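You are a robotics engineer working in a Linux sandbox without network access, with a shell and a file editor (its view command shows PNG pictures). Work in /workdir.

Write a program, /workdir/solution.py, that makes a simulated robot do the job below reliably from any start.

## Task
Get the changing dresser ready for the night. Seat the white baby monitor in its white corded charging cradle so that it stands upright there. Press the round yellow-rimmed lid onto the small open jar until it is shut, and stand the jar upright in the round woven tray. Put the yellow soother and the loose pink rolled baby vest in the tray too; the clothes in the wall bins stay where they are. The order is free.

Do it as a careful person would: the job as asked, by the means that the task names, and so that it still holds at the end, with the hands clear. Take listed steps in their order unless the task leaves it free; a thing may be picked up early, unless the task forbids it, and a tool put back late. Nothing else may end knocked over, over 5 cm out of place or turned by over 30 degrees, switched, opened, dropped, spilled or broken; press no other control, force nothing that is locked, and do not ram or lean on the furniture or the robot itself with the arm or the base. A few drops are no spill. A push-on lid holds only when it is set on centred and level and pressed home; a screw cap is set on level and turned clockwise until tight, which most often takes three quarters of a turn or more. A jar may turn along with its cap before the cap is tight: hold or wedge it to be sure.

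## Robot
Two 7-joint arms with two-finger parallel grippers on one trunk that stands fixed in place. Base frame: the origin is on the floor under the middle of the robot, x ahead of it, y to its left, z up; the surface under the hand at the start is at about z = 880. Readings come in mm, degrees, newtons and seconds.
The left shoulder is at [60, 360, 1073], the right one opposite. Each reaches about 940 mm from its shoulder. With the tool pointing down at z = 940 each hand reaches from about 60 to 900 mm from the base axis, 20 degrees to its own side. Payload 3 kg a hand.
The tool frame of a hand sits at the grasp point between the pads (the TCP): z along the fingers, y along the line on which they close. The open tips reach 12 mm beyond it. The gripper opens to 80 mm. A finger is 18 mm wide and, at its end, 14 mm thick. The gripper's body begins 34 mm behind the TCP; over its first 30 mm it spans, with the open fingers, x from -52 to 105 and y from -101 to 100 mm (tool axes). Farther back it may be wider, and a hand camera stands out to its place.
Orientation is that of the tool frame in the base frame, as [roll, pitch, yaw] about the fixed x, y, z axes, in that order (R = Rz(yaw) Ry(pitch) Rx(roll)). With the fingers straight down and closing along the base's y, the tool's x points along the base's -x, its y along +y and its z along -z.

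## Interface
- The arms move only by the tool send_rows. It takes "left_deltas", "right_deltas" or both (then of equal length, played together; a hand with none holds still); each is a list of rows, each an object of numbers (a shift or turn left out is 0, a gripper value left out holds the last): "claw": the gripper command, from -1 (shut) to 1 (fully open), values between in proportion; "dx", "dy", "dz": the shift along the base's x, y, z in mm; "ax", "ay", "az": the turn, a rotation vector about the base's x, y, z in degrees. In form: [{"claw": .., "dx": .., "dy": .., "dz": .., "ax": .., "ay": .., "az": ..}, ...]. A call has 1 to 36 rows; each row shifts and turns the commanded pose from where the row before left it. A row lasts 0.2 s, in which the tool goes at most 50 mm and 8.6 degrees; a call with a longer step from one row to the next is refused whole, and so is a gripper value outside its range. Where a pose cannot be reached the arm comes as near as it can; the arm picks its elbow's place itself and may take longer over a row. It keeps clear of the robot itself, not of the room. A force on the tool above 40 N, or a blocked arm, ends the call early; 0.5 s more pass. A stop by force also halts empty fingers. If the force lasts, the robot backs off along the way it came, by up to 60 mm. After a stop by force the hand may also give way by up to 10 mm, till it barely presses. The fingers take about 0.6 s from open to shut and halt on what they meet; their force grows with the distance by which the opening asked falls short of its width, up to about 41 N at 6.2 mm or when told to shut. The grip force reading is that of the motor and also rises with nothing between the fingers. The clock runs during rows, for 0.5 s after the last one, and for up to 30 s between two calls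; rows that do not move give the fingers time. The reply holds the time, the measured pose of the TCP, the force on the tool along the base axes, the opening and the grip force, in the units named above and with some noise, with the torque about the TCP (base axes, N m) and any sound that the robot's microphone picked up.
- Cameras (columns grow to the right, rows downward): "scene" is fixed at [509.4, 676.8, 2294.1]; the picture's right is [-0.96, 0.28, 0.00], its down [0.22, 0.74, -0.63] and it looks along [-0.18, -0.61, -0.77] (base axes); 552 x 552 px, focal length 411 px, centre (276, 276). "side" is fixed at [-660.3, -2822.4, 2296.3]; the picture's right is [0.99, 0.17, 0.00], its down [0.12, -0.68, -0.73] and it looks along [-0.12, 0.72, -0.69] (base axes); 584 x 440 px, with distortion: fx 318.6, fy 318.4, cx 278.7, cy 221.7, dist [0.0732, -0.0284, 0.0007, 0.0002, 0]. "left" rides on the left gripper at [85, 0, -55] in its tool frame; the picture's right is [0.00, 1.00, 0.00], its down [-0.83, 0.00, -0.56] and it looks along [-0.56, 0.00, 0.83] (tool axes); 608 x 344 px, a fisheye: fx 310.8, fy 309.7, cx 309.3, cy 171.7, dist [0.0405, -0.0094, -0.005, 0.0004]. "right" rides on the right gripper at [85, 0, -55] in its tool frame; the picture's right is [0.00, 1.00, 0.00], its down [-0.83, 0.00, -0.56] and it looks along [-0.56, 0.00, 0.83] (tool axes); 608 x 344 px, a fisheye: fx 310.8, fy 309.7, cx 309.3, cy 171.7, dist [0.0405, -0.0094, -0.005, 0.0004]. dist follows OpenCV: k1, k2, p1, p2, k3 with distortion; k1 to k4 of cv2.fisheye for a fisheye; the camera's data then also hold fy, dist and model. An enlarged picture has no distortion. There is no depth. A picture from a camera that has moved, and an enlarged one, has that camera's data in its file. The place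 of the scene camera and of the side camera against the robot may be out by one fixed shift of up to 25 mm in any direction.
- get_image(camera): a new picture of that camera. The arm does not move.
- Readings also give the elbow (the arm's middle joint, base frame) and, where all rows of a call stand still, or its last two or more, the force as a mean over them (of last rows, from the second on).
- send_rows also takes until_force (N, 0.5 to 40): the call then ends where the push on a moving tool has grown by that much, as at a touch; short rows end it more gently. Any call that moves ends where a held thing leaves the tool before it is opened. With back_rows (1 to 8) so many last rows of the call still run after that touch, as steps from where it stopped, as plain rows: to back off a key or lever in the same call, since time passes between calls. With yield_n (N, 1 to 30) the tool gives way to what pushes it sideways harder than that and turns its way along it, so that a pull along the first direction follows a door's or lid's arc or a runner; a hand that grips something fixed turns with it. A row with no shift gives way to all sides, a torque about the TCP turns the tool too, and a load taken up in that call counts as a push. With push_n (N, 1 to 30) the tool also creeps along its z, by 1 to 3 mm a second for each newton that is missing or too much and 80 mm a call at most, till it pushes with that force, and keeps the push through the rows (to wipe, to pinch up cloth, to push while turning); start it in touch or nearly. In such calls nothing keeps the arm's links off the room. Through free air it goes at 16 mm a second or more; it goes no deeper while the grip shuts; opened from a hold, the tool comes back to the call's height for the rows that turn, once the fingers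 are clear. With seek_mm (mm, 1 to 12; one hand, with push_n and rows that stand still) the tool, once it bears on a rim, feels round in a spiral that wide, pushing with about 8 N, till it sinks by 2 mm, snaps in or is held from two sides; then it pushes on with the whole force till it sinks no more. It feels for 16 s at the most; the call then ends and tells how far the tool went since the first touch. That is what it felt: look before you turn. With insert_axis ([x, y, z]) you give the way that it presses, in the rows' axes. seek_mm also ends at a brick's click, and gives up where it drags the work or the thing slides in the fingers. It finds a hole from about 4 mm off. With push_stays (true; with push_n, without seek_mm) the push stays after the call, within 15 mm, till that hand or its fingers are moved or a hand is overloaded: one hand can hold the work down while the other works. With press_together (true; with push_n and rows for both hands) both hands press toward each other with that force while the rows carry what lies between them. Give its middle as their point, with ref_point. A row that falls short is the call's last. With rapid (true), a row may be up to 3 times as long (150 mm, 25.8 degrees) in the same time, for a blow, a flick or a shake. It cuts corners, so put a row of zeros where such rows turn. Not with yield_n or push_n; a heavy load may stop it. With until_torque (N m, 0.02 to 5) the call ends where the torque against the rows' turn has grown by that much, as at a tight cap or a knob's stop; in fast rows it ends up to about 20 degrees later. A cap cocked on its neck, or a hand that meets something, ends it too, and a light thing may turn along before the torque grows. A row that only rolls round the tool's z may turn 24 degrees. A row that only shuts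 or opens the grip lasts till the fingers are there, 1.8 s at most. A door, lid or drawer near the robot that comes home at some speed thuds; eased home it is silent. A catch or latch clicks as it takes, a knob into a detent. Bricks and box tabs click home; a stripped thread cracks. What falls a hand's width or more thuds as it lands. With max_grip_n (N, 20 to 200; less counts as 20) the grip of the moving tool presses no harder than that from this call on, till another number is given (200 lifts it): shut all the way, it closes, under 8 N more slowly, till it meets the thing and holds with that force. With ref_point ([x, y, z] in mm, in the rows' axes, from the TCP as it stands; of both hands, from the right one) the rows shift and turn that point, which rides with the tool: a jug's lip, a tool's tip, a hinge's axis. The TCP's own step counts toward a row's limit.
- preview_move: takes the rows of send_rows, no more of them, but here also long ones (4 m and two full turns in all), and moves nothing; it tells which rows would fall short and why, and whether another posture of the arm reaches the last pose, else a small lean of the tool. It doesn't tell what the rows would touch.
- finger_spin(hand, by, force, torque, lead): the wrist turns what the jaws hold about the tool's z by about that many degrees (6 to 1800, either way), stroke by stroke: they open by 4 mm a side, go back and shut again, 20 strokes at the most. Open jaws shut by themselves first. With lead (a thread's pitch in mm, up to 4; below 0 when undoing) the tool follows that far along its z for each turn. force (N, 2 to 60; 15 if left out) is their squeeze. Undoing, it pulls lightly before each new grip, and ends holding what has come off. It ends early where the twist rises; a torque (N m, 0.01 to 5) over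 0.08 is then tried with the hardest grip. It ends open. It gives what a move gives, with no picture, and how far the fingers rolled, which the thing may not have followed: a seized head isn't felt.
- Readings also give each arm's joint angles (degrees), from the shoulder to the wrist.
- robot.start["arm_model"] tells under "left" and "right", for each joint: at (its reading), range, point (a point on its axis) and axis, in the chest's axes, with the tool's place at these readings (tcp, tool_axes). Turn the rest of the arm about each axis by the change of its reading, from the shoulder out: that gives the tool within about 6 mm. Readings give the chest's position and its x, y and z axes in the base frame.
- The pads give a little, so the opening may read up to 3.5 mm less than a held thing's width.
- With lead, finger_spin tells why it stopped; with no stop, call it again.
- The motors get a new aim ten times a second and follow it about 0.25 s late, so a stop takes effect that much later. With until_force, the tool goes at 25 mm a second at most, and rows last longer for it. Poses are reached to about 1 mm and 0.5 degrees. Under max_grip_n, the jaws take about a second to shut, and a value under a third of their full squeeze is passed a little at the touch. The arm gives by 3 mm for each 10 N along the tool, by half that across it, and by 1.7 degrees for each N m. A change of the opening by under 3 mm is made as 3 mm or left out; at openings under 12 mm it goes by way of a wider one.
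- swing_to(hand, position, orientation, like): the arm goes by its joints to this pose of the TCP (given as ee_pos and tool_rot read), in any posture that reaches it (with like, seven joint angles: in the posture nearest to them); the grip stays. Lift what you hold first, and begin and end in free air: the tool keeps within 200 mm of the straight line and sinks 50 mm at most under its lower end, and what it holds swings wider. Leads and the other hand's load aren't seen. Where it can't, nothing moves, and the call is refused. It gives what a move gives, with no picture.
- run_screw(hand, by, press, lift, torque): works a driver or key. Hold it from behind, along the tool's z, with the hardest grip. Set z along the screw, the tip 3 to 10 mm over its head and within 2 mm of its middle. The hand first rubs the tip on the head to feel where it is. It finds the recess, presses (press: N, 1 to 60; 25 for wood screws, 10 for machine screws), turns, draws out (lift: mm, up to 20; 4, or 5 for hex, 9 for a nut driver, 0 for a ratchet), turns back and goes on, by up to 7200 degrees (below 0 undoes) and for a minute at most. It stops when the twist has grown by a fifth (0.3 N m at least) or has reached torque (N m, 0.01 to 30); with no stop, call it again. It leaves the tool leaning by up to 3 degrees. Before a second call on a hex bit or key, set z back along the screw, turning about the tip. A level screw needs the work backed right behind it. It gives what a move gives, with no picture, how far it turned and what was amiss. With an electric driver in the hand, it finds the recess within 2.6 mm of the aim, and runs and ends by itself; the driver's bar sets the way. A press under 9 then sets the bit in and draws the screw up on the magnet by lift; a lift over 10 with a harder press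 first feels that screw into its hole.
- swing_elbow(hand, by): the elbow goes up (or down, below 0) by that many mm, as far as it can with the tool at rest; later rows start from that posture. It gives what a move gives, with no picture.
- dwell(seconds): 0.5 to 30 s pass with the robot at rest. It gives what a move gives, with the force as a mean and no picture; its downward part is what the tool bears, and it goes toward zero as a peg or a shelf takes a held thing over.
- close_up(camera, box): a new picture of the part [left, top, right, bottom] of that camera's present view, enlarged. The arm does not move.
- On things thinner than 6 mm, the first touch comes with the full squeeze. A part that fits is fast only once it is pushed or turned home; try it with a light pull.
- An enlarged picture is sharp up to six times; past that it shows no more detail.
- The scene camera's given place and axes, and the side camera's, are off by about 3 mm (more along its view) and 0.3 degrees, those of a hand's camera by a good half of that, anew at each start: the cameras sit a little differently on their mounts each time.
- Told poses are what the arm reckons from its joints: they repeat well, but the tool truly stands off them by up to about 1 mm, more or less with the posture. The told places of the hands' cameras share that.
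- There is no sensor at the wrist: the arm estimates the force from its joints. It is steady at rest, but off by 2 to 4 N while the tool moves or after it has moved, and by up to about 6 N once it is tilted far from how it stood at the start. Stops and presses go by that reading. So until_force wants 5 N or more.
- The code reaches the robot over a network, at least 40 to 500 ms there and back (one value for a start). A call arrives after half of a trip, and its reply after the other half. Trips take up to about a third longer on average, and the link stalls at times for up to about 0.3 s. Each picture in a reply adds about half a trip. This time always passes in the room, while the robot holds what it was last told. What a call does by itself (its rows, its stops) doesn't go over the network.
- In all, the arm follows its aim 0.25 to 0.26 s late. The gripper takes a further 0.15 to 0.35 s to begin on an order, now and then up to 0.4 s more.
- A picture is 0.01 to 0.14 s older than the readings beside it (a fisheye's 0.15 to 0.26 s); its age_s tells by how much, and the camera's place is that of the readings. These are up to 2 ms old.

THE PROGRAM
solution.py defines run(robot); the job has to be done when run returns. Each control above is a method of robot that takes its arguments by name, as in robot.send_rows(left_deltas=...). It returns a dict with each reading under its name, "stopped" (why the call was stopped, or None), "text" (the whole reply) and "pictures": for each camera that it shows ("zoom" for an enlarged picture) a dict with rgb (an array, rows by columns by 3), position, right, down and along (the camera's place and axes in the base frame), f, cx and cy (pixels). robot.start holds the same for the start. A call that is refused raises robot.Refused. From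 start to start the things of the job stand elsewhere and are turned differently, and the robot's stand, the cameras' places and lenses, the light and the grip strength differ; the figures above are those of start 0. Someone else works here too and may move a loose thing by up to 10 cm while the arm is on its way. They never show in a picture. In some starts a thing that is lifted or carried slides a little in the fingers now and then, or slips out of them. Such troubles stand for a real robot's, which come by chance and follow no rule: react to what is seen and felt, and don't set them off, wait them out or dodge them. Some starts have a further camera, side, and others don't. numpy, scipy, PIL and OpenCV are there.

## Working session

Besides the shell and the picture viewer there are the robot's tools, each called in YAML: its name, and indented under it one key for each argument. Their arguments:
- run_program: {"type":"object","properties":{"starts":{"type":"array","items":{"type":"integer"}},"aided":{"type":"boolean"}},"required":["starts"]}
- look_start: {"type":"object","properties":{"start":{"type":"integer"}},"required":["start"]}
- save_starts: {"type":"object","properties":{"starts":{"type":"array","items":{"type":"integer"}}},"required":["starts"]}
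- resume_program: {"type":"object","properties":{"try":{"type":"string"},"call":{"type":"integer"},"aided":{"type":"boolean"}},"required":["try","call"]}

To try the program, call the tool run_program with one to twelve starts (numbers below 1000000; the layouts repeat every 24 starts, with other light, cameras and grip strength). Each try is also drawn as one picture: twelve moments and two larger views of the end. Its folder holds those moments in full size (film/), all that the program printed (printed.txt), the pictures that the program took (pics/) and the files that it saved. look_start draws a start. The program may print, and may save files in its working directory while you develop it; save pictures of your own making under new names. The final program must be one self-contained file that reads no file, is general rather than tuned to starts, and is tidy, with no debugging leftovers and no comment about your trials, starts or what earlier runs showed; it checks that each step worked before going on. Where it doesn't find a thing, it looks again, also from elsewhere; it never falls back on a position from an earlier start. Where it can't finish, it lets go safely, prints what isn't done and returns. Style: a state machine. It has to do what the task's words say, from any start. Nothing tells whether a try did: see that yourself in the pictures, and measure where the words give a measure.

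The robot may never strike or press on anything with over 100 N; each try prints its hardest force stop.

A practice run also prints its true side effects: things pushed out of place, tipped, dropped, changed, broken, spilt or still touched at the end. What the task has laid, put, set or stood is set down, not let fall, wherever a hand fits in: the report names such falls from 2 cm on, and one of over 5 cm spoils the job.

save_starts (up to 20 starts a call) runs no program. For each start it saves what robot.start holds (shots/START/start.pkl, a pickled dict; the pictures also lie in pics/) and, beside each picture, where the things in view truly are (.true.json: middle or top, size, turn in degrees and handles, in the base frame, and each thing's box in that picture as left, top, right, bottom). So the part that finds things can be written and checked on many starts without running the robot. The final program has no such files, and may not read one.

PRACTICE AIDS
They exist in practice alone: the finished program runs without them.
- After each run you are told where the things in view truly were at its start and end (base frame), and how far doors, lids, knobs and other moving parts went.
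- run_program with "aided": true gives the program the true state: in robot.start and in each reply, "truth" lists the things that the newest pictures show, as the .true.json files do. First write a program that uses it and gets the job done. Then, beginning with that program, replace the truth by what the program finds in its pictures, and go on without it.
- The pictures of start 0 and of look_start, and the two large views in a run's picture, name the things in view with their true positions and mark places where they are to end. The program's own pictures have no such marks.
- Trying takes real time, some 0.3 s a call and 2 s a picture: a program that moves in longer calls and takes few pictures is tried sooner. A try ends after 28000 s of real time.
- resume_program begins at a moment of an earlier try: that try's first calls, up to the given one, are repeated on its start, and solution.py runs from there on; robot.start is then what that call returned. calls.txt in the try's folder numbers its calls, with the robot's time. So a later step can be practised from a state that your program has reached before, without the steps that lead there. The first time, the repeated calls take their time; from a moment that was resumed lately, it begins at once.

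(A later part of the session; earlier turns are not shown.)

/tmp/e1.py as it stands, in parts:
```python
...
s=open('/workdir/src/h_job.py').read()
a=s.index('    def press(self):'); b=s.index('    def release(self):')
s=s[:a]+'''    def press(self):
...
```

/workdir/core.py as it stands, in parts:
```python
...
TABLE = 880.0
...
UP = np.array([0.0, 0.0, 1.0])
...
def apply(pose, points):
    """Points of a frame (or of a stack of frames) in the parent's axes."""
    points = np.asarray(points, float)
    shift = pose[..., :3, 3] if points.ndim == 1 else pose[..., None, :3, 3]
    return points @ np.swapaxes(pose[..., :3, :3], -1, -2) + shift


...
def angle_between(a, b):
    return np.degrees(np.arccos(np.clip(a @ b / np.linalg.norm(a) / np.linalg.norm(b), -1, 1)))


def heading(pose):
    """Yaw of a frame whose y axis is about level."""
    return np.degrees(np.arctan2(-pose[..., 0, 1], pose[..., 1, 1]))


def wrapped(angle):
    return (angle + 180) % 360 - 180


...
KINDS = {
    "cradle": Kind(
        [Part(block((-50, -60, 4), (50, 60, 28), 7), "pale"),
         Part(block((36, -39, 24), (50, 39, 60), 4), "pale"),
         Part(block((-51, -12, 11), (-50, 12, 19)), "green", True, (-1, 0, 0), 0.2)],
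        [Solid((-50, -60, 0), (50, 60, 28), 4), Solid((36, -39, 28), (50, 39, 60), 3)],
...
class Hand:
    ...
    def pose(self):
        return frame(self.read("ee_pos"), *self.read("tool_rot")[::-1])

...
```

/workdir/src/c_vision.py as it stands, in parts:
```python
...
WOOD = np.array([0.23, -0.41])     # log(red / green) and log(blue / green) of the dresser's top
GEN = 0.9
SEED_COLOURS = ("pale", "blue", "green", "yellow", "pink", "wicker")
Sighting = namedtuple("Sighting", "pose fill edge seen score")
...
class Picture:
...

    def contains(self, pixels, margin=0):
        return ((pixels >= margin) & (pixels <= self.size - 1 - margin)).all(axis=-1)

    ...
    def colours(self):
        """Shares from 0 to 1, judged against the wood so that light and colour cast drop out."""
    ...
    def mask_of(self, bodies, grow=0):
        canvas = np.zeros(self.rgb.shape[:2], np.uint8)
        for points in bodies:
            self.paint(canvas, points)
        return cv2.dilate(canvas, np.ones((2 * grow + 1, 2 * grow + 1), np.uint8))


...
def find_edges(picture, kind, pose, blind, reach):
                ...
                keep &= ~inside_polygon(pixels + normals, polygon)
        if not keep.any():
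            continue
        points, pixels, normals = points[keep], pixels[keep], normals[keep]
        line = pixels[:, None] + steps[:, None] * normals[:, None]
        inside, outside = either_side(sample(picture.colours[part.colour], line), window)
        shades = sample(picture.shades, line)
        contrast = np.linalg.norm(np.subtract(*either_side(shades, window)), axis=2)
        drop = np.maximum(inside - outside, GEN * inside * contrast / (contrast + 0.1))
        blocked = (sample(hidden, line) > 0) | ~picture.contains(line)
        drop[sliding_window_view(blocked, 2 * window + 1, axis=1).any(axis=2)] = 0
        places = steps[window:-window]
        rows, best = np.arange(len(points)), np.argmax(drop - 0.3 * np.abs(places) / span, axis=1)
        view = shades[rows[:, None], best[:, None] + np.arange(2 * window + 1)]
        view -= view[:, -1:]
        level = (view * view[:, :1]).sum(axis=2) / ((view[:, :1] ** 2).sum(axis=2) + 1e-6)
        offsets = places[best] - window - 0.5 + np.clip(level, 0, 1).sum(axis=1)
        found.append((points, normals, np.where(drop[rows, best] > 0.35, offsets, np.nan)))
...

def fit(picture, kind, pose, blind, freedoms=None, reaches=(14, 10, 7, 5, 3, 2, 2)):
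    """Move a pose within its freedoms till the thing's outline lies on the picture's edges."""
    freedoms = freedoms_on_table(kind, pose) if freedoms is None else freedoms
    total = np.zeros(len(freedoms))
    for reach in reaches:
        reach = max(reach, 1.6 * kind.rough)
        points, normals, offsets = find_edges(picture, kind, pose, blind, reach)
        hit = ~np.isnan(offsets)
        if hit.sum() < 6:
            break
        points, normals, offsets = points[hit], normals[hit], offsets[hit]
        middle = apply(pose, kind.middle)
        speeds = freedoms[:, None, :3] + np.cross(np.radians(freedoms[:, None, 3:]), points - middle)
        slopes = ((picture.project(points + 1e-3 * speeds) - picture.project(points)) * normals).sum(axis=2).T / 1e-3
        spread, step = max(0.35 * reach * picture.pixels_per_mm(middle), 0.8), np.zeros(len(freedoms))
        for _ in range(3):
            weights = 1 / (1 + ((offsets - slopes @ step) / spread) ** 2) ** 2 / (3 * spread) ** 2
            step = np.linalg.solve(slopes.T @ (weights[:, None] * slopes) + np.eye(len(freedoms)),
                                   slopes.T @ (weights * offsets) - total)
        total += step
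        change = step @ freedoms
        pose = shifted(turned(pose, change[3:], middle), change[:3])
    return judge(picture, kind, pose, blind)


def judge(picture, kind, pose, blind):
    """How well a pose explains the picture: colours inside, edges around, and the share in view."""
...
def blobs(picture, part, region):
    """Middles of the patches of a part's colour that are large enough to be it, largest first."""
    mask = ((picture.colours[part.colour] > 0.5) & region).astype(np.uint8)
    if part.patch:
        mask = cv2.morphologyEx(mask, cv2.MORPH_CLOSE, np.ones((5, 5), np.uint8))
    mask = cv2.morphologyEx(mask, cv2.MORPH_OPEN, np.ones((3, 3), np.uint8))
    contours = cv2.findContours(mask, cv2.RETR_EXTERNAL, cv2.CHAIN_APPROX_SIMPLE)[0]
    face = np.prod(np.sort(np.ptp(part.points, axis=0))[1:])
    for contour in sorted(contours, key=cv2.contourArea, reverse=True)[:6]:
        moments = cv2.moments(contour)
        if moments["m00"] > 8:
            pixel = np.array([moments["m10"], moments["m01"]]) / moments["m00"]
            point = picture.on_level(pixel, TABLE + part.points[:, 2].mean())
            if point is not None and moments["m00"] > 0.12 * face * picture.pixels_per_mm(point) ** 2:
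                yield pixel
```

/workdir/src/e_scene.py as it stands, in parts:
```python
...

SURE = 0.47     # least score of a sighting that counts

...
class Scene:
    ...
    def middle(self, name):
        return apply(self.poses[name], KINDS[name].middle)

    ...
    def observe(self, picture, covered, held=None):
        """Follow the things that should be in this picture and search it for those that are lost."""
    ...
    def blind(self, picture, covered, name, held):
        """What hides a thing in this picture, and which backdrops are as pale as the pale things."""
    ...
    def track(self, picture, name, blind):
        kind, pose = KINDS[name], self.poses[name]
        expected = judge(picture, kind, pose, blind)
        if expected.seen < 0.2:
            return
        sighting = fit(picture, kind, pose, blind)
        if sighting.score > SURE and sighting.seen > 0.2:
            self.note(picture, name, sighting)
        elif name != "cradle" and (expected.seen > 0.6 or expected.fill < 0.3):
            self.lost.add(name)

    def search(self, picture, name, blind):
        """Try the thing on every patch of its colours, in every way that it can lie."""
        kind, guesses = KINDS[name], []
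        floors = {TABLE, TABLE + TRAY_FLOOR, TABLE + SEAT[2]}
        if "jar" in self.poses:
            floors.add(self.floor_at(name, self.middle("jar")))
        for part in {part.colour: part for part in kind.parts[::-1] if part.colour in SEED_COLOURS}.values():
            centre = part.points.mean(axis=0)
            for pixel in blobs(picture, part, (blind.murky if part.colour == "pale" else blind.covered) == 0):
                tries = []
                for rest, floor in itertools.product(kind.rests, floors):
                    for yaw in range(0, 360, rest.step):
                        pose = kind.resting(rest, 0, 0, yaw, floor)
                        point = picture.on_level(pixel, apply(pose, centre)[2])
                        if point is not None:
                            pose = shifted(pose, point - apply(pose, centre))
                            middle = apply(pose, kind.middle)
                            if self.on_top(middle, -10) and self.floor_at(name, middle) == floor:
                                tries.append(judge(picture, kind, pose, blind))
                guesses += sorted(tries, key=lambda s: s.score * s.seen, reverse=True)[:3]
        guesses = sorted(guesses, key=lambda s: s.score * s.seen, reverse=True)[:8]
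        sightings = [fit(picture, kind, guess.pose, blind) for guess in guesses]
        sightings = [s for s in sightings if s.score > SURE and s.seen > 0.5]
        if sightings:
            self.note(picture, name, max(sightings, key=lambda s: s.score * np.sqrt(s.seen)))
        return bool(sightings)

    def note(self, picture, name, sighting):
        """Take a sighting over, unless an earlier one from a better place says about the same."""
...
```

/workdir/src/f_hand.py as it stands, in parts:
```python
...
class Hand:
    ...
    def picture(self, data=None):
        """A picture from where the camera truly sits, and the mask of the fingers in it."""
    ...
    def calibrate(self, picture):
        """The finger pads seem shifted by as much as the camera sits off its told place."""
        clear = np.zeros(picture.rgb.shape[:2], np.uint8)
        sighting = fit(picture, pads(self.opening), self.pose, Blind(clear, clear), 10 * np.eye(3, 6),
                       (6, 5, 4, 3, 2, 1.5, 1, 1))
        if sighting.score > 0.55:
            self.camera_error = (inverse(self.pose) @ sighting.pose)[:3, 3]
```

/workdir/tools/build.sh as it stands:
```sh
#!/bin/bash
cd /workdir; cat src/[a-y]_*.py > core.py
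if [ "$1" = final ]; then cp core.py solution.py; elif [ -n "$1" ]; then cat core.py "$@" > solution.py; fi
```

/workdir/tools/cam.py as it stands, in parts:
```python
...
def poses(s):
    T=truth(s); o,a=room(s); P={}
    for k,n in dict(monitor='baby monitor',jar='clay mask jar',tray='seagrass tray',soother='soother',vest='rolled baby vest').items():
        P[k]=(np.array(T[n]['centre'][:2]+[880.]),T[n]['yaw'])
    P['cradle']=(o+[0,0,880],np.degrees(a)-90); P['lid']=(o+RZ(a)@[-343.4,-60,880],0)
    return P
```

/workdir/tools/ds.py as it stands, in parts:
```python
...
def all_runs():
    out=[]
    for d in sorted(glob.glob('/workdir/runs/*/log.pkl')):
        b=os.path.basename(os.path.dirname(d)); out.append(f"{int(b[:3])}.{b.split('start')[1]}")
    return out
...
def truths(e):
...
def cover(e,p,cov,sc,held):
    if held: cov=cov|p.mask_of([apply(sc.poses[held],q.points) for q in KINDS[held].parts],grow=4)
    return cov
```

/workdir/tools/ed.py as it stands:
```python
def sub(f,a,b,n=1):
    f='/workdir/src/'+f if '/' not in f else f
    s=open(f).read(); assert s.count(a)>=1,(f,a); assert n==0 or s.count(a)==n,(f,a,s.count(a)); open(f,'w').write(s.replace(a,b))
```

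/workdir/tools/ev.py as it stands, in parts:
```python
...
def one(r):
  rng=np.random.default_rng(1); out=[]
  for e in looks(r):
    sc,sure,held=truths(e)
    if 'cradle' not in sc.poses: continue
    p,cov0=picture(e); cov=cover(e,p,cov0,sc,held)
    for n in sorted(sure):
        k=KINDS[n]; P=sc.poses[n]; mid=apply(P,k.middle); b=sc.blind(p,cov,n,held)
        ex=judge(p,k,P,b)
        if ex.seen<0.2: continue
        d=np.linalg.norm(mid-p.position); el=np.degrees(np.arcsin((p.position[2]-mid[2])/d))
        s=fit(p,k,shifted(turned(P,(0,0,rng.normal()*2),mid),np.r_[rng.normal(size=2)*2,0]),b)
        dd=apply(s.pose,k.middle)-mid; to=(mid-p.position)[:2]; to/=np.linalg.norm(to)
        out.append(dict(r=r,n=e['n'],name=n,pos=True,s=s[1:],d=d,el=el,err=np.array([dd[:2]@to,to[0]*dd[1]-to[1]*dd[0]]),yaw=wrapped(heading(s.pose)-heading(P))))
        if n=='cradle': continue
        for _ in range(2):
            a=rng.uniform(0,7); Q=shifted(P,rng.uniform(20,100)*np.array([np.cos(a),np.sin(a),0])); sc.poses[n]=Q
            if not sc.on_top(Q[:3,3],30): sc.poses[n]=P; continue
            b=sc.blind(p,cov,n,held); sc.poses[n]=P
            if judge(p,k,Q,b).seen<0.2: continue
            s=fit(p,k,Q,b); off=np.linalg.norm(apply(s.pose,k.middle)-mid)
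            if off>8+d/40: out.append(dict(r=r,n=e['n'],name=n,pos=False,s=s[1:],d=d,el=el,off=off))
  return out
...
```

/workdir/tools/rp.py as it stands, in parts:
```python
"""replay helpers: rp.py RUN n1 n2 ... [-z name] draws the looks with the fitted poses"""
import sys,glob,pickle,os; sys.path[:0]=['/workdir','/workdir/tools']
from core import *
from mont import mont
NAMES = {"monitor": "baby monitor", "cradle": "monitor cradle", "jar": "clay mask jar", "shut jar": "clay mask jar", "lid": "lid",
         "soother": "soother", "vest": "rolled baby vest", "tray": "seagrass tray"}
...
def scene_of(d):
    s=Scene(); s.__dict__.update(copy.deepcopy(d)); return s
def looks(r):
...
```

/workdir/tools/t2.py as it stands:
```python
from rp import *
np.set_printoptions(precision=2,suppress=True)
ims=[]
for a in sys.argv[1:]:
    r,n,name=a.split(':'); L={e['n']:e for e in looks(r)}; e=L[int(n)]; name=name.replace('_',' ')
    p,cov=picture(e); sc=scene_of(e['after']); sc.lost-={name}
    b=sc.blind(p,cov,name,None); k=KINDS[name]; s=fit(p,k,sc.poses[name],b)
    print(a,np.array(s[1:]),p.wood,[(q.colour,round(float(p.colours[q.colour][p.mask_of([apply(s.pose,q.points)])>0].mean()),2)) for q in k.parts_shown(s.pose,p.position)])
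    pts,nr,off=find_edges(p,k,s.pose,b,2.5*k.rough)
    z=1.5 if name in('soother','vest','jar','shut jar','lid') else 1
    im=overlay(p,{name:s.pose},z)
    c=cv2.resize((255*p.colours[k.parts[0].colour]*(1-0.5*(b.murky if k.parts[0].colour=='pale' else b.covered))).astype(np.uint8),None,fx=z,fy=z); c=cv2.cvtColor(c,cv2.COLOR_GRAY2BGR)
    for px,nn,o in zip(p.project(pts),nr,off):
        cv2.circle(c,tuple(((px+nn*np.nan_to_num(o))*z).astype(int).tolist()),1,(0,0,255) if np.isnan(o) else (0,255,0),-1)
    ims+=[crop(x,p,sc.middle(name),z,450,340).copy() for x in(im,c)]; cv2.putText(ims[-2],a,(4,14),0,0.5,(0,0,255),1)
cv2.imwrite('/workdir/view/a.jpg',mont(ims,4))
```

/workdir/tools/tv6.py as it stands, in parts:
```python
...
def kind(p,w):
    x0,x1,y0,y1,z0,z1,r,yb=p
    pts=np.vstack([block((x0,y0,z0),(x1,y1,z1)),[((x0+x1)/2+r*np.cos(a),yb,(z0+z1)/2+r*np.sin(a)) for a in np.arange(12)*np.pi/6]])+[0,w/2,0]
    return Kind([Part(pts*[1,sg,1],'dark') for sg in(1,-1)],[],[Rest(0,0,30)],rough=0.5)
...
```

```bash
cd /workdir && python - <<'E'
import sys; sys.path.insert(0,'/workdir/tools')
from ed import sub
sub('c_vision.py','GEN = 0.9\n','')
sub('c_vision.py','''        drop = np.maximum(inside - outside, GEN * inside * contrast / (contrast + 0.1))
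''','''        drop = np.maximum(inside - outside, (part.colour != "wicker") * 0.9 * inside * contrast / (contrast + 0.1))
''')
E
tools/build.sh && cd tools && sed -i 's/if ex.seen<0.2: continue/if ex.seen<0.2 or (p.position[2]-TABLE)<0.33*np.linalg.norm(mid-p.position): continue/' ev.py && OMP_NUM_THREADS=1 timeout 500 python ev.py -v
```

```text
cradle   pos 54 pct1/5/50 [0.75 0.78 0.89] <SURE 0 near22 min 0.73 bias [-0.61 -1.13] sd [1.43 0.95] far [-0.11  0.18] [2.41 0.82] | neg 0 [0. 0. 0.] >SURE 0
   low 7.6:12(0.73 v0.5 d200 e17) 7.1:22(0.77 v0.3 d318 e30) 5.2:116(0.78 v0.3 d167 e52) 7.3:33(0.79 v0.4 d223 e51) 7.5:138(0.79 v0.4 d227 e20)
   neg
tray     pos 206 pct1/5/50 [0.3  0.5  0.78] <SURE 4 near67 min 0.28 bias [-2.38 -0.09] sd [1.03 1.17] far [0.91 0.11] [2.63 1.35] | neg 307 [0.4  0.51 0.76] >SURE 8
   low 7.0:62(0.28 v0.4 d124 e43) 7.5:91(0.29 v0.3 d116 e32) 5.2:147(0.30 v0.2 d112 e35) 5.2:121(0.45 v0.5 d537 e18) 7.1:213(0.49 v0.7 d779 e29)
   neg 7.4:73(0.76 v0.6 d126 o29) 7.5:183(0.61 v0.4 d490 o21) 7.1:122(0.58 v0.3 d118 o42) 7.3:89(0.52 v0.4 d155 o58)
jar      pos 52 pct1/5/50 [0.7 0.8 0.9] <SURE 0 near25 min 0.85 bias [-0.8   0.17] sd [0.9 0.3] far [-1.07  0.24] [2.28 0.97] | neg 66 [0.33 0.67 0.82] >SURE 2
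   low 7.3:26(0.65 v0.5 d336 e20) 7.3:15(0.75 v0.6 d312 e26) 7.5:5(0.80 v1.0 d512 e48) 7.3:23(0.80 v0.4 d265 e23) 7.6:0(0.81 v0.3 d538 e36)
   neg 7.6:38(0.82 v0.3 d93 o26) 7.3:46(0.58 v0.5 d128 o12) 7.4:41(0.44 v0.4 d85 o21) 7.3:54(0.35 v0.6 d89 o25)
lid      pos 38 pct1/5/50 [0.54 0.64 0.89] <SURE 0 near21 min 0.75 bias [-0.7   0.35] sd [0.47 0.43] far [-1.05 -0.06] [1.   0.99] | neg 58 [0.08 0.12 0.13] >SURE 0
   low 7.3:26(0.50 v1.0 d383 e21) 7.4:26(0.61 v1.0 d446 e25) 7.4:22(0.65 v0.2 d416 e21) 7.6:34(0.75 v1.0 d102 e36) 7.1:12(0.79 v1.0 d110 e36)
   neg 7.0:0(0.13 v0.5 d332 o26) 7.3:50(0.12 v0.9 d109 o17) 7.4:37(0.12 v0.9 d107 o17) 7.6:32(0.07 v1.0 d126 o16)
shut jar pos 134 pct1/5/50 [0.43 0.56 0.72] <SURE 3 near42 min 0.45 bias [ 0.   -0.03] sd [0.76 0.48] far [ 0.23 -0.56] [1.64 1.75] | neg 205 [0.09 0.41 0.69] >SURE 2
   low 5.2:113(0.35 v0.4 d265 e26) 7.0:140(0.42 v0.6 d454 e17) 7.1:82(0.45 v0.5 d210 e25) 5.2:121(0.52 v1.0 d289 e34) 7.5:102(0.53 v0.5 d280 e26)
   neg 7.3:127(0.69 v0.3 d105 o44) 7.1:82(0.65 v0.3 d210 o27) 5.2:136(0.42 v0.5 d104 o50) 7.1:50(0.27 v0.7 d333 o22)
monitor  pos 104 pct1/5/50 [0.65 0.7  0.87] <SURE 0 near41 min 0.56 bias [0.59 0.1 ] sd [0.74 0.44] far [ 0.1  -0.64] [1.22 1.59] | neg 154 [0.43 0.6  0.63] >SURE 7
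   low 7.1:156(0.56 v0.6 d164 e26) 7.3:15(0.65 v0.8 d179 e36) 7.5:243(0.67 v0.6 d181 e37) 7.1:108(0.67 v0.5 d243 e18) 7.5:213(0.68 v0.6 d180 e37)
   neg 7.1:22(0.63 v0.4 d262 o56) 7.6:12(0.62 v0.3 d94 o23) 7.0:151(0.59 v0.4 d104 o46) 7.4:12(0.59 v0.6 d116 o36)
soother  pos 184 pct1/5/50 [0.31 0.63 0.86] <SURE 4 near68 min 0.11 bias [-0.07 -0.11] sd [0.69 0.53] far [-0.25 -0.6 ] [1.66 1.47] | neg 247 [0.15 0.35 0.69] >SURE 2
   low 7.0:112(0.11 v0.4 d217 e22) 7.0:116(0.18 v0.9 d253 e29) 7.0:140(0.34 v0.2 d500 e19) 7.4:19(0.35 v0.8 d360 e23) 7.4:26(0.48 v0.8 d480 e23)
   neg 7.5:160(0.69 v0.6 d226 o21) 7.4:22(0.61 v0.1 d446 o101) 5.2:124(0.37 v0.4 d655 o29) 7.1:119(0.32 v0.7 d164 o33)
vest     pos 188 pct1/5/50 [0.63 0.8  0.91] <SURE 0 near73 min 0.76 bias [-1.45  0.41] sd [1.52 0.85] far [-2.8  -1.43] [1.56 1.82] | neg 290 [0.21 0.33 0.47] >SURE 1
   low 7.5:10(0.58 v1.0 d315 e15) 7.4:26(0.61 v1.0 d579 e17) 5.2:45(0.63 v1.0 d578 e41) 5.2:86(0.76 v0.4 d193 e43) 7.1:94(0.78 v0.3 d188 e25)
   neg 7.5:169(0.47 v0.2 d488 o38) 7.5:80(0.38 v0.8 d102 o33) 7.1:129(0.34 v1.0 d141 o16) 7.1:52(0.32 v0.6 d106 o36)
```

```bash
cd /workdir/tools && sed -i 's/sc=scene_of(e\[.after.\]); sc.lost-={name}/sc,sure,held=truths(e); cov=cover(e,p,cov,sc,held)/; s/from rp import/from ds import/; s/b=sc.blind(p,cov,name,None)/b=sc.blind(p,cov,name,held)/' t2.py && timeout 200 python t2.py 7.0:112:soother 7.0:116:soother 7.0:62:tray 7.5:91:tray 5.2:113:shut_jar 7.1:82:shut_jar 7.1:156:monitor 7.4:73:tray
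```

```text
7.0:112:soother [0.39 0.63 0.4  0.11] [ 0.23 -0.35] [('yellow', 0.28), ('teat', 1.0), ('teat', 1.0)]
7.0:116:soother [0.5  0.59 0.92 0.18] [ 0.23 -0.38] [('yellow', 0.3), ('teat', 1.0), ('teat', 1.0)]
7.0:62:tray [0.97 0.   0.43 0.29] [ 0.24 -0.4 ] [('wicker', 0.84)]
7.5:91:tray [0.99 0.33 0.34 0.52] [ 0.18 -0.35] [('wicker', 0.93)]
5.2:113:shut_jar [0.8  0.46 0.4  0.36] [ 0.22 -0.38] [('pale', 0.89), ('yellow', 0.15), ('label', 1.0)]
7.1:82:shut_jar [0.96 0.95 0.49 0.45] [ 0.22 -0.4 ] [('pale', 0.98), ('yellow', 0.0), ('label', nan)]
7.1:156:monitor [0.87 0.68 0.61 0.55] [ 0.22 -0.37] [('pale', 0.93), ('blue', 0.55)]
7.4:73:tray [0.99 0.46 0.45 0.61] [ 0.2  -0.36] [('wicker', 0.84)]/workdir/tools/t2.py:8: RuntimeWarning: Mean of empty slice.
  print(a,np.array(s[1:]),p.wood,[(q.colour,round(float(p.colours[q.colour][p.mask_of([apply(s.pose,q.points)])>0].mean()),2)) for q in k.parts_shown(s.pose,p.position)])
numpy/_core/_methods.py:144: RuntimeWarning: invalid value encountered in divide
  ret = ret.dtype.type(ret / rcount)
```

View /workdir/view/a.jpg

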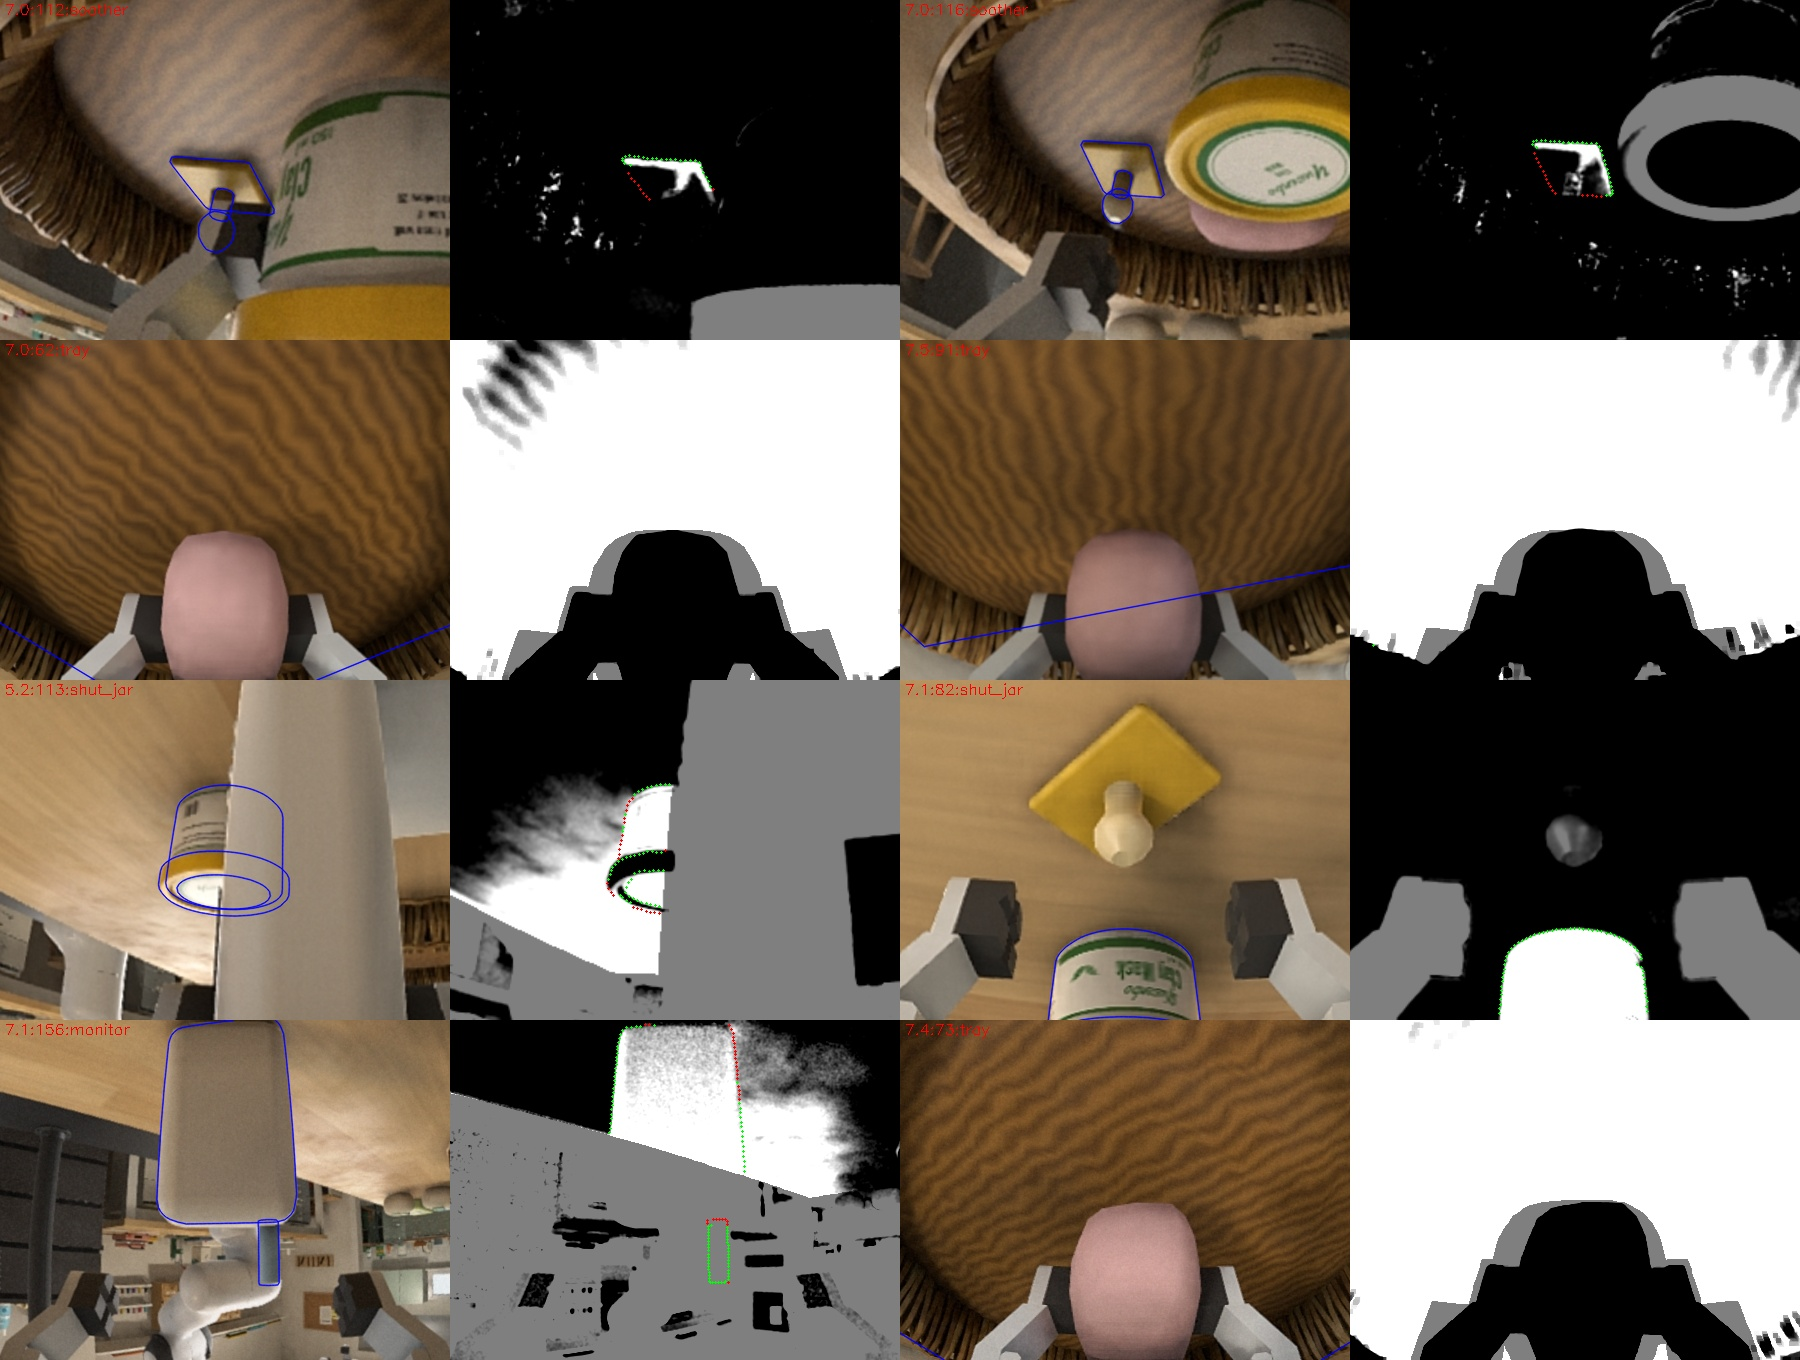

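```bash
cd /workdir && python - <<'E'
import sys; sys.path.insert(0,'/workdir/tools')
from ed import sub
sub('c_vision.py','''def fit(picture, kind, pose, blind, freedoms=None, reaches=(14, 10, 7, 5, 3, 2, 2)):''','''def fit(picture, kind, pose, blind, freedoms=None):''')
sub('c_vision.py','''    for reach in reaches:
        reach = max(reach, 1.6 * kind.rough)
''','''    for reach in kind.rough * np.array([12, 8, 6, 4, 2.5, 1.7, 1.7]):
''')
sub('f_hand.py''',''', 10 * np.eye(3, 6),
                       (6, 5, 4, 3, 2, 1.5, 1, 1))''',''', 10 * np.eye(3, 6))''')
sub('c_vision.py','''        moments = cv2.moments(contour)
        if moments["m00"] > 8:''','''        moments, area = cv2.moments(cv2.convexHull(contour)), cv2.contourArea(contour)
        if area > 8:''')
sub('c_vision.py','''moments["m00"] > 0.12 * face''','''area > 0.12 * face''')
sub('c_vision.py','''picture.colours[part.colour] > 0.5) & region''','''picture.colours[part.colour] > 0.8) & region''')
sub('c_vision.py','''    def contains(self, pixels, margin=0):''','''    def shows_well(self, kind, pose):
        """False from too close by, and at so low an angle that glare washes the colours out."""
        distance = np.linalg.norm(apply(pose, kind.middle) - self.position)
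        return 0.65 * np.ptp(kind.points[:, 1]) < distance < max(3 * (self.position[2] - TABLE), 200)

    def contains(self, pixels, margin=0):''')
sub('e_scene.py','''        if expected.seen < 0.2:
''','''        if expected.seen < 0.2 or not picture.shows_well(kind, pose):
''')
sub('e_scene.py','''        guesses = sorted(guesses, key=lambda s: s.score * s.seen, reverse=True)[:8]
        sightings = [fit(picture, kind, guess.pose, blind) for guess in guesses]
        sightings = [s for s in sightings if s.score > SURE and s.seen > 0.5]
''','''        poses = [guess.pose for guess in sorted(guesses, key=lambda s: s.score * s.seen, reverse=True)[:8]]
        if name in self.poses:
            poses.append(self.poses[name])
        sightings = [fit(picture, kind, pose, blind) for pose in poses]
        sightings = [s for s in sightings if s.score > SURE and s.seen > 0.5 and picture.shows_well(kind, s.pose)]
''')
sub('e_scene.py','SURE = 0.47 ','SURE = 0.5  ')
E
tools/build.sh && cd tools && sed -i 's/or (p.position\[2\]-TABLE)<0.33\*np.linalg.norm(mid-p.position)/or not p.shows_well(k,P)/' ev.py && cat > es.py <<'E'
"""search benchmark: forget things and see what a single picture finds"""
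from ds import *
from multiprocessing import Pool
import time
def one(r):
  out=[]
  for i,e in enumerate(looks(r)):
    if i%2 and '-all' not in sys.argv: continue
    tr,sure,held=truths(e)
    if 'cradle' not in tr.poses: continue
    p,cov=picture(e); cov=cover(e,p,cov,tr,held)
    sc=copy.deepcopy(tr); sc.doubt={n:9 for n in sc.poses}
    gone=[n for n in sc.names if n not in('cradle',held)]
    for n in gone: sc.poses.pop(n,None); sc.lost.add(n)
    log={}; note=sc.note
    def n2(p,name,sg): log[name]=sg; note(p,name,sg)
    sc.note=n2; t=time.time(); sc.observe(p,cov,held); t=time.time()-t
    for n in gone:
        k=KINDS[n]
        if n not in tr.poses: continue
        d=np.linalg.norm(tr.middle(n)-p.position)
        if n in sc.lost:
            ex=judge(p,k,tr.poses[n],tr.blind(p,cov,n,held))
            if n in sure and ex.seen>0.75 and p.shows_well(k,tr.poses[n]): out.append((n,'miss',f"{r}:{e['n']}(s{ex.score:.2f} d{d:.0f})",t))
        else:
            off=np.linalg.norm(sc.middle(n)-tr.middle(n)); y=wrapped(heading(sc.poses[n])-heading(tr.poses[n]))
            if n!='monitor': y=(y+90)%180-90
            bad=off>6+d/50+k.rough or sc.poses[n][2,2]<.9 or (not k.round and abs(y)>15)
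            out.append((n,'bad' if bad else 'ok',f"{r}:{e['n']}(s{log[n].score:.2f} v{log[n].seen:.1f} d{d:.0f} o{off:.0f} y{y:.0f} {'LYING'*int(sc.poses[n][2,2]<.9)})",t))
  return out
if __name__=='__main__':
  R=sum(Pool(2).map(one,[a for a in sys.argv[1:] if a[0]!='-'] or all_runs()),[])
  print('time',np.mean([x[3] for x in R]),max(x[3] for x in R))
  for n in KINDS:
    L={k:[x[2] for x in R if x[:2]==(n,k)] for k in('ok','miss','bad')}
    print(n,'ok',len(L['ok']),'miss',len(L['miss']),*L['miss'][:5],'BAD',len(L['bad']),*L['bad'][:8])
E
export OMP_NUM_THREADS=1; timeout 200 python ev.py; time timeout 500 python es.py
```

```text
cradle   pos 53 pct1/5/50 [0.75 0.78 0.89] <SURE 0 near22 min 0.73 bias [-0.61 -1.14] sd [1.42 0.97] far [-0.11  0.17] [2.38 0.82] | neg 0 [0. 0. 0.] >SURE 0
tray     pos 156 pct1/5/50 [0.49 0.55 0.78] <SURE 3 near19 min 0.49 bias [-2.65 -0.01] sd [0.75 0.95] far [1.   0.22] [2.54 1.27] | neg 163 [0.39 0.45 0.49] >SURE 0
jar      pos 52 pct1/5/50 [0.7 0.8 0.9] <SURE 0 near25 min 0.86 bias [-0.81  0.17] sd [0.9 0.3] far [-1.05  0.23] [2.24 0.96] | neg 68 [0.42 0.69 0.81] >SURE 3
lid      pos 38 pct1/5/50 [0.54 0.66 0.89] <SURE 1 near21 min 0.75 bias [-0.7   0.35] sd [0.47 0.43] far [-1.06 -0.06] [1.01 1.01] | neg 58 [0.08 0.12 0.13] >SURE 0
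shut jar pos 134 pct1/5/50 [0.43 0.55 0.73] <SURE 3 near42 min 0.44 bias [ 0.01 -0.03] sd [0.76 0.48] far [ 0.22 -0.55] [1.65 1.75] | neg 212 [0.11 0.64 0.73] >SURE 4
monitor  pos 104 pct1/5/50 [0.65 0.7  0.86] <SURE 0 near41 min 0.56 bias [0.6  0.06] sd [0.75 0.41] far [ 0.12 -0.64] [1.2  1.58] | neg 163 [0.35 0.62 0.67] >SURE 6
soother  pos 183 pct1/5/50 [0.27 0.65 0.87] <SURE 6 near68 min 0.11 bias [-0.07 -0.11] sd [0.69 0.53] far [-0.24 -0.68] [1.7  1.45] | neg 267 [0.16 0.26 0.54] >SURE 1
vest     pos 187 pct1/5/50 [0.74 0.8  0.91] <SURE 0 near73 min 0.76 bias [-1.47  0.4 ] sd [1.5  0.85] far [-2.79 -1.44] [1.53 1.81] | neg 256 [0.17 0.33 0.6 ] >SURE 1
time 0.9597247536890513 1.7626502513885498
cradle ok 0 miss 0 BAD 0
tray ok 47 miss 2 5.2:0(s0.71 d535) 7.1:101(s0.77 d205) BAD 0
jar ok 19 miss 0 BAD 1 7.4:10(s0.52 v0.7 d170 o392 y-12 )
lid ok 21 miss 0 BAD 0
shut jar ok 51 miss 7 5.2:136(s0.79 d104) 7.1:112(s0.75 d105) 7.4:111(s0.78 d105) 7.5:173(s0.44 d702) 7.5:202(s0.47 d703) BAD 0
monitor ok 40 miss 0 BAD 11 7.0:124(s0.77 v1.0 d148 o34 y-11 LYING) 7.0:149(s0.62 v1.0 d134 o41 y65 LYING) 7.1:22(s0.59 v0.8 d262 o33 y-158 LYING) 7.1:140(s0.63 v1.0 d134 o54 y-15 LYING) 7.3:15(s0.73 v1.0 d179 o33 y-6 LYING) 7.3:33(s0.53 v0.9 d177 o109 y16 ) 7.3:48(s0.56 v0.5 d400 o352 y167 LYING) 7.3:54(s0.55 v0.5 d399 o348 y167 LYING)
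soother ok 77 miss 0 BAD 6 7.1:159(s0.53 v1.0 d780 o17 y-47 ) 7.1:184(s0.54 v0.6 d779 o7 y76 ) 7.1:213(s0.55 v1.0 d780 o15 y-47 ) 7.5:150(s0.70 v0.9 d170 o11 y2 ) 7.5:156(s0.71 v0.8 d188 o13 y2 ) 7.6:139(s0.57 v0.8 d232 o12 y-16 )
vest ok 72 miss 0 BAD 13 5.2:124(s0.69 v0.7 d598 o11 y25 ) 7.0:119(s0.65 v1.0 d643 o11 y-20 ) 7.0:143(s0.63 v1.0 d644 o6 y-18 ) 7.0:168(s0.59 v1.0 d646 o5 y-18 ) 7.1:94(s0.57 v0.5 d188 o29 y-69 ) 7.1:125(s0.70 v0.9 d104 o22 y-85 ) 7.1:159(s0.70 v1.0 d720 o13 y22 ) 7.1:184(s0.63 v1.0 d719 o11 y18 )
real	1m4.645s
user	1m55.374s
sys	0m0.330s
```

```bash
cd /workdir/tools && cat > t3.py <<'E'
from ds import *
np.set_printoptions(precision=1,suppress=True)
names=sys.argv[1].split(',')
for r in sys.argv[2:] or all_runs():
  for n in names:
    n=n.replace('_',' '); E=[]; J=[]
    for e in looks(r):
        if not e['load'] or e['load'].name!=n: continue
        p,cov=picture(e); sc=scene_of(e['after']); k=KINDS[n]; P=e['pose']@e['load'].pose; x,y,z=e['pose'][:3,:3].T
        fr=np.array([[*6*x,0,0,0],[*3*y,0,0,0],[*6*z,0,0,0],[0,0,0,*5*y]])
        s=fit(p,k,P,sc.blind(p,cov,n,None),fr); c=apply(s.pose,(k.points.min(0)+k.points.max(0))/2)
        t=e['T'].get(NAMES[n])
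        if t: E.append(np.r_[(c-t['centre'])@e['pose'][:3,:3],s.score*10,angle_between(s.pose[:3,2],UP)-t['tilt']])
        if n=='lid' and 'clay mask jar' in e['T'] and np.linalg.norm(sc.middle('jar')[:2]-e['pose'][:2,3])<10:
            cv=cov|p.mask_of([apply(s.pose,q.points) for q in k.parts],grow=4)
            s=fit(p,KINDS['jar'],sc.poses['jar'],sc.blind(p,cv,'jar','lid')); J.append(np.r_[(s.pose[:3,3]-e['T']['clay mask jar']['centre'])*(1,1,0)@e['pose'][:3,:2],s.seen])
    if E: print(r,n,np.mean(E,0),*J,e['error'])
E
OMP_NUM_THREADS=1 timeout 200 python t3.py lid,shut_jar; grep -A9 -m1 "^PRESS" ../runs/007_start[05]/printed.txt | cut -d- -f2- | cut -c1-120;  grep -h "first touch" ../runs/007_start[05]/printed.txt | cut -c170-
```

```text
5.2 lid [-0.8  0.   1.   9.5  0. ] [ 0.6 -0.5  0.4] [ 0.9 -0.2  0.3] [ 0.3 -0.3  0.3] [ 0.4  1.1 -0.7]
5.2 shut jar [ 0.1 -0.1  0.3  9.4 -1.2] [ 0.4  1.1 -0.7]
7.0 lid [-0.9  0.   1.8  9.5 -0.1] [0.5 0.  0.7] [-0.6  0.3 -2.6]
7.0 shut jar [-0.8  0.1 -0.2  8.9 -0.1] [-0.6  0.3 -2.6]
7.1 lid [-0.9  0.5  1.6  9.5  0.3] [1.8 0.3 0.8] [-1.4 -1.   1.6]
7.1 shut jar [-0.6 -0.1  0.3  9.4 -1.7] [-1.4 -1.   1.6]
7.3 lid [-0.9  0.   1.2  9.4 -0.5] [1.5 0.  0.7] [ 0.6 -1.4 -1.1]
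7.3 shut jar [-1.5  0.6  2.2  8.9 -0.7] [ 0.6 -1.4 -1.1]
7.4 lid [-1.3 -0.   1.4  9.4  0.2] [0.1 0.5 0.7] [-0.5  0.3  0.3]
7.4 shut jar [-1.2  0.1  1.6  8.7 -1.2] [-0.5  0.3  0.3]
7.5 lid [ 0.  -0.2  0.9  9.5 -0. ] [ 2.1 -0.   0.7] [-1.1  1.5 -1.6]
7.5 shut jar [ 0.5 -0.  -0.   9.3 -1.6] [-1.1  1.5 -1.6]
7.6 lid [-1.2 -0.4  2.4  9.3 -0.6] [ 0.4 -0.5  0.7] [-1.   0.2 -0.8]
7.6 shut jar [-1.4  0.2  1.4  9.3 -1.9] [-1.   0.2 -0.8]
../runs/007_start0/printed.txt:PRESS
  #30 t36 send_rows l n7 uf8 [520.8 296.4 951.8 -45.0 -1.3] w71.0 g31.4 F[-1 -0 -2] J[20 -3 -12 142 -2 43 -36] 
  #31 t37 send_rows l n3 uf- [520.7 296.6 953.3 -44.5 -1.3] w71.0 g31.9 F[-1 -0 -1] J[20 -4 -12 142 -2 43 -35] 
  #32 t38 send_rows l n3 uf- [520.4 296.7 952.8 -45.0 -0.8] w71.0 g31.9 F[-1 0 -1] J[20 -4 -12 142 -2 42 -36] 
  #33 t41 send_rows l n16 uf8 [520.5 296.6 942.7 -44.6 -0.9] w71.0 g32.1 F[-1 0 1] J[20 -2 -12 142 -2 40 -35] stopped in
  #34 t48 send_rows l n5 uf- [523.4 296.1 936.6 -44.6 -1.1] w71.0 g31.8 F[-0 -1 1] J[19 -1 -11 142 -2 40 -35] stopped in
RELEASE
  #35 t49 send_rows l n2 uf- [523.4 296.2 936.5 -44.6 -1.1] w79.9 g0.1 F[-1 0 0] J[19 -1 -11 142 -2 40 -35] 
  #36 t51 send_rows l n7 uf- [525.0 295.5 1006.2 -44.6 -1.1] w79.9 g0.1 F[-1 0 -1] J[19 -8 -11 138 -3 51 -34] 
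  #37 look l | soothe LOST | vest s0.50v1.0 e[-4.4 -3.2] | shut j s0.82v1.0 e[-0.7 0.1]
-
../runs/007_start5/printed.txt:PRESS
  #23 t28 send_rows l n7 uf8 [647.7 239.8 956.5 -15.0 -0.8] w69.8 g32.1 F[1 -0 0] J[11 17 1 114 -1 50 -3] 
  #24 t29 send_rows l n3 uf- [646.1 240.1 956.3 -15.1 -0.8] w69.8 g32.1 F[0 0 -0] J[10 16 1 114 -0 50 -3] 
  #25 t32 send_rows l n16 uf8 [646.3 240.2 946.5 -15.0 -0.0] w69.8 g32.5 F[1 -0 1] J[10 17 1 115 -0 48 -3] stopped in ro
  #26 t43 send_rows l n5 uf- [652.0 242.2 939.0 -14.6 -0.1] w69.9 g32.7 F[0 -0 1] J[10 18 1 114 -0 47 -3] stopped in row
RELEASE
  #27 t44 send_rows l n2 uf- [652.0 242.2 939.0 -14.6 -0.1] w79.8 g0.0 F[-0 0 0] J[10 18 1 114 -0 47 -3] 
  #28 t46 send_rows l n7 uf- [651.8 242.2 1008.6 -14.6 -0.1] w79.8 g0.0 F[1 0 -0] J[10 13 1 111 -0 56 -3] 
  #29 look l | cradle s0.72v0.8 e[2.6 -0.5] | shut j s0.84v1.0 e[-1.2 0.1]
SURVEY
s held from two sides the left tool went since the first touch: [2.7, -0.3, -5.2] heard: snap
ld from two sides the left tool went since the first touch: [5.2, 2.3, -7.2] heard: snap
```

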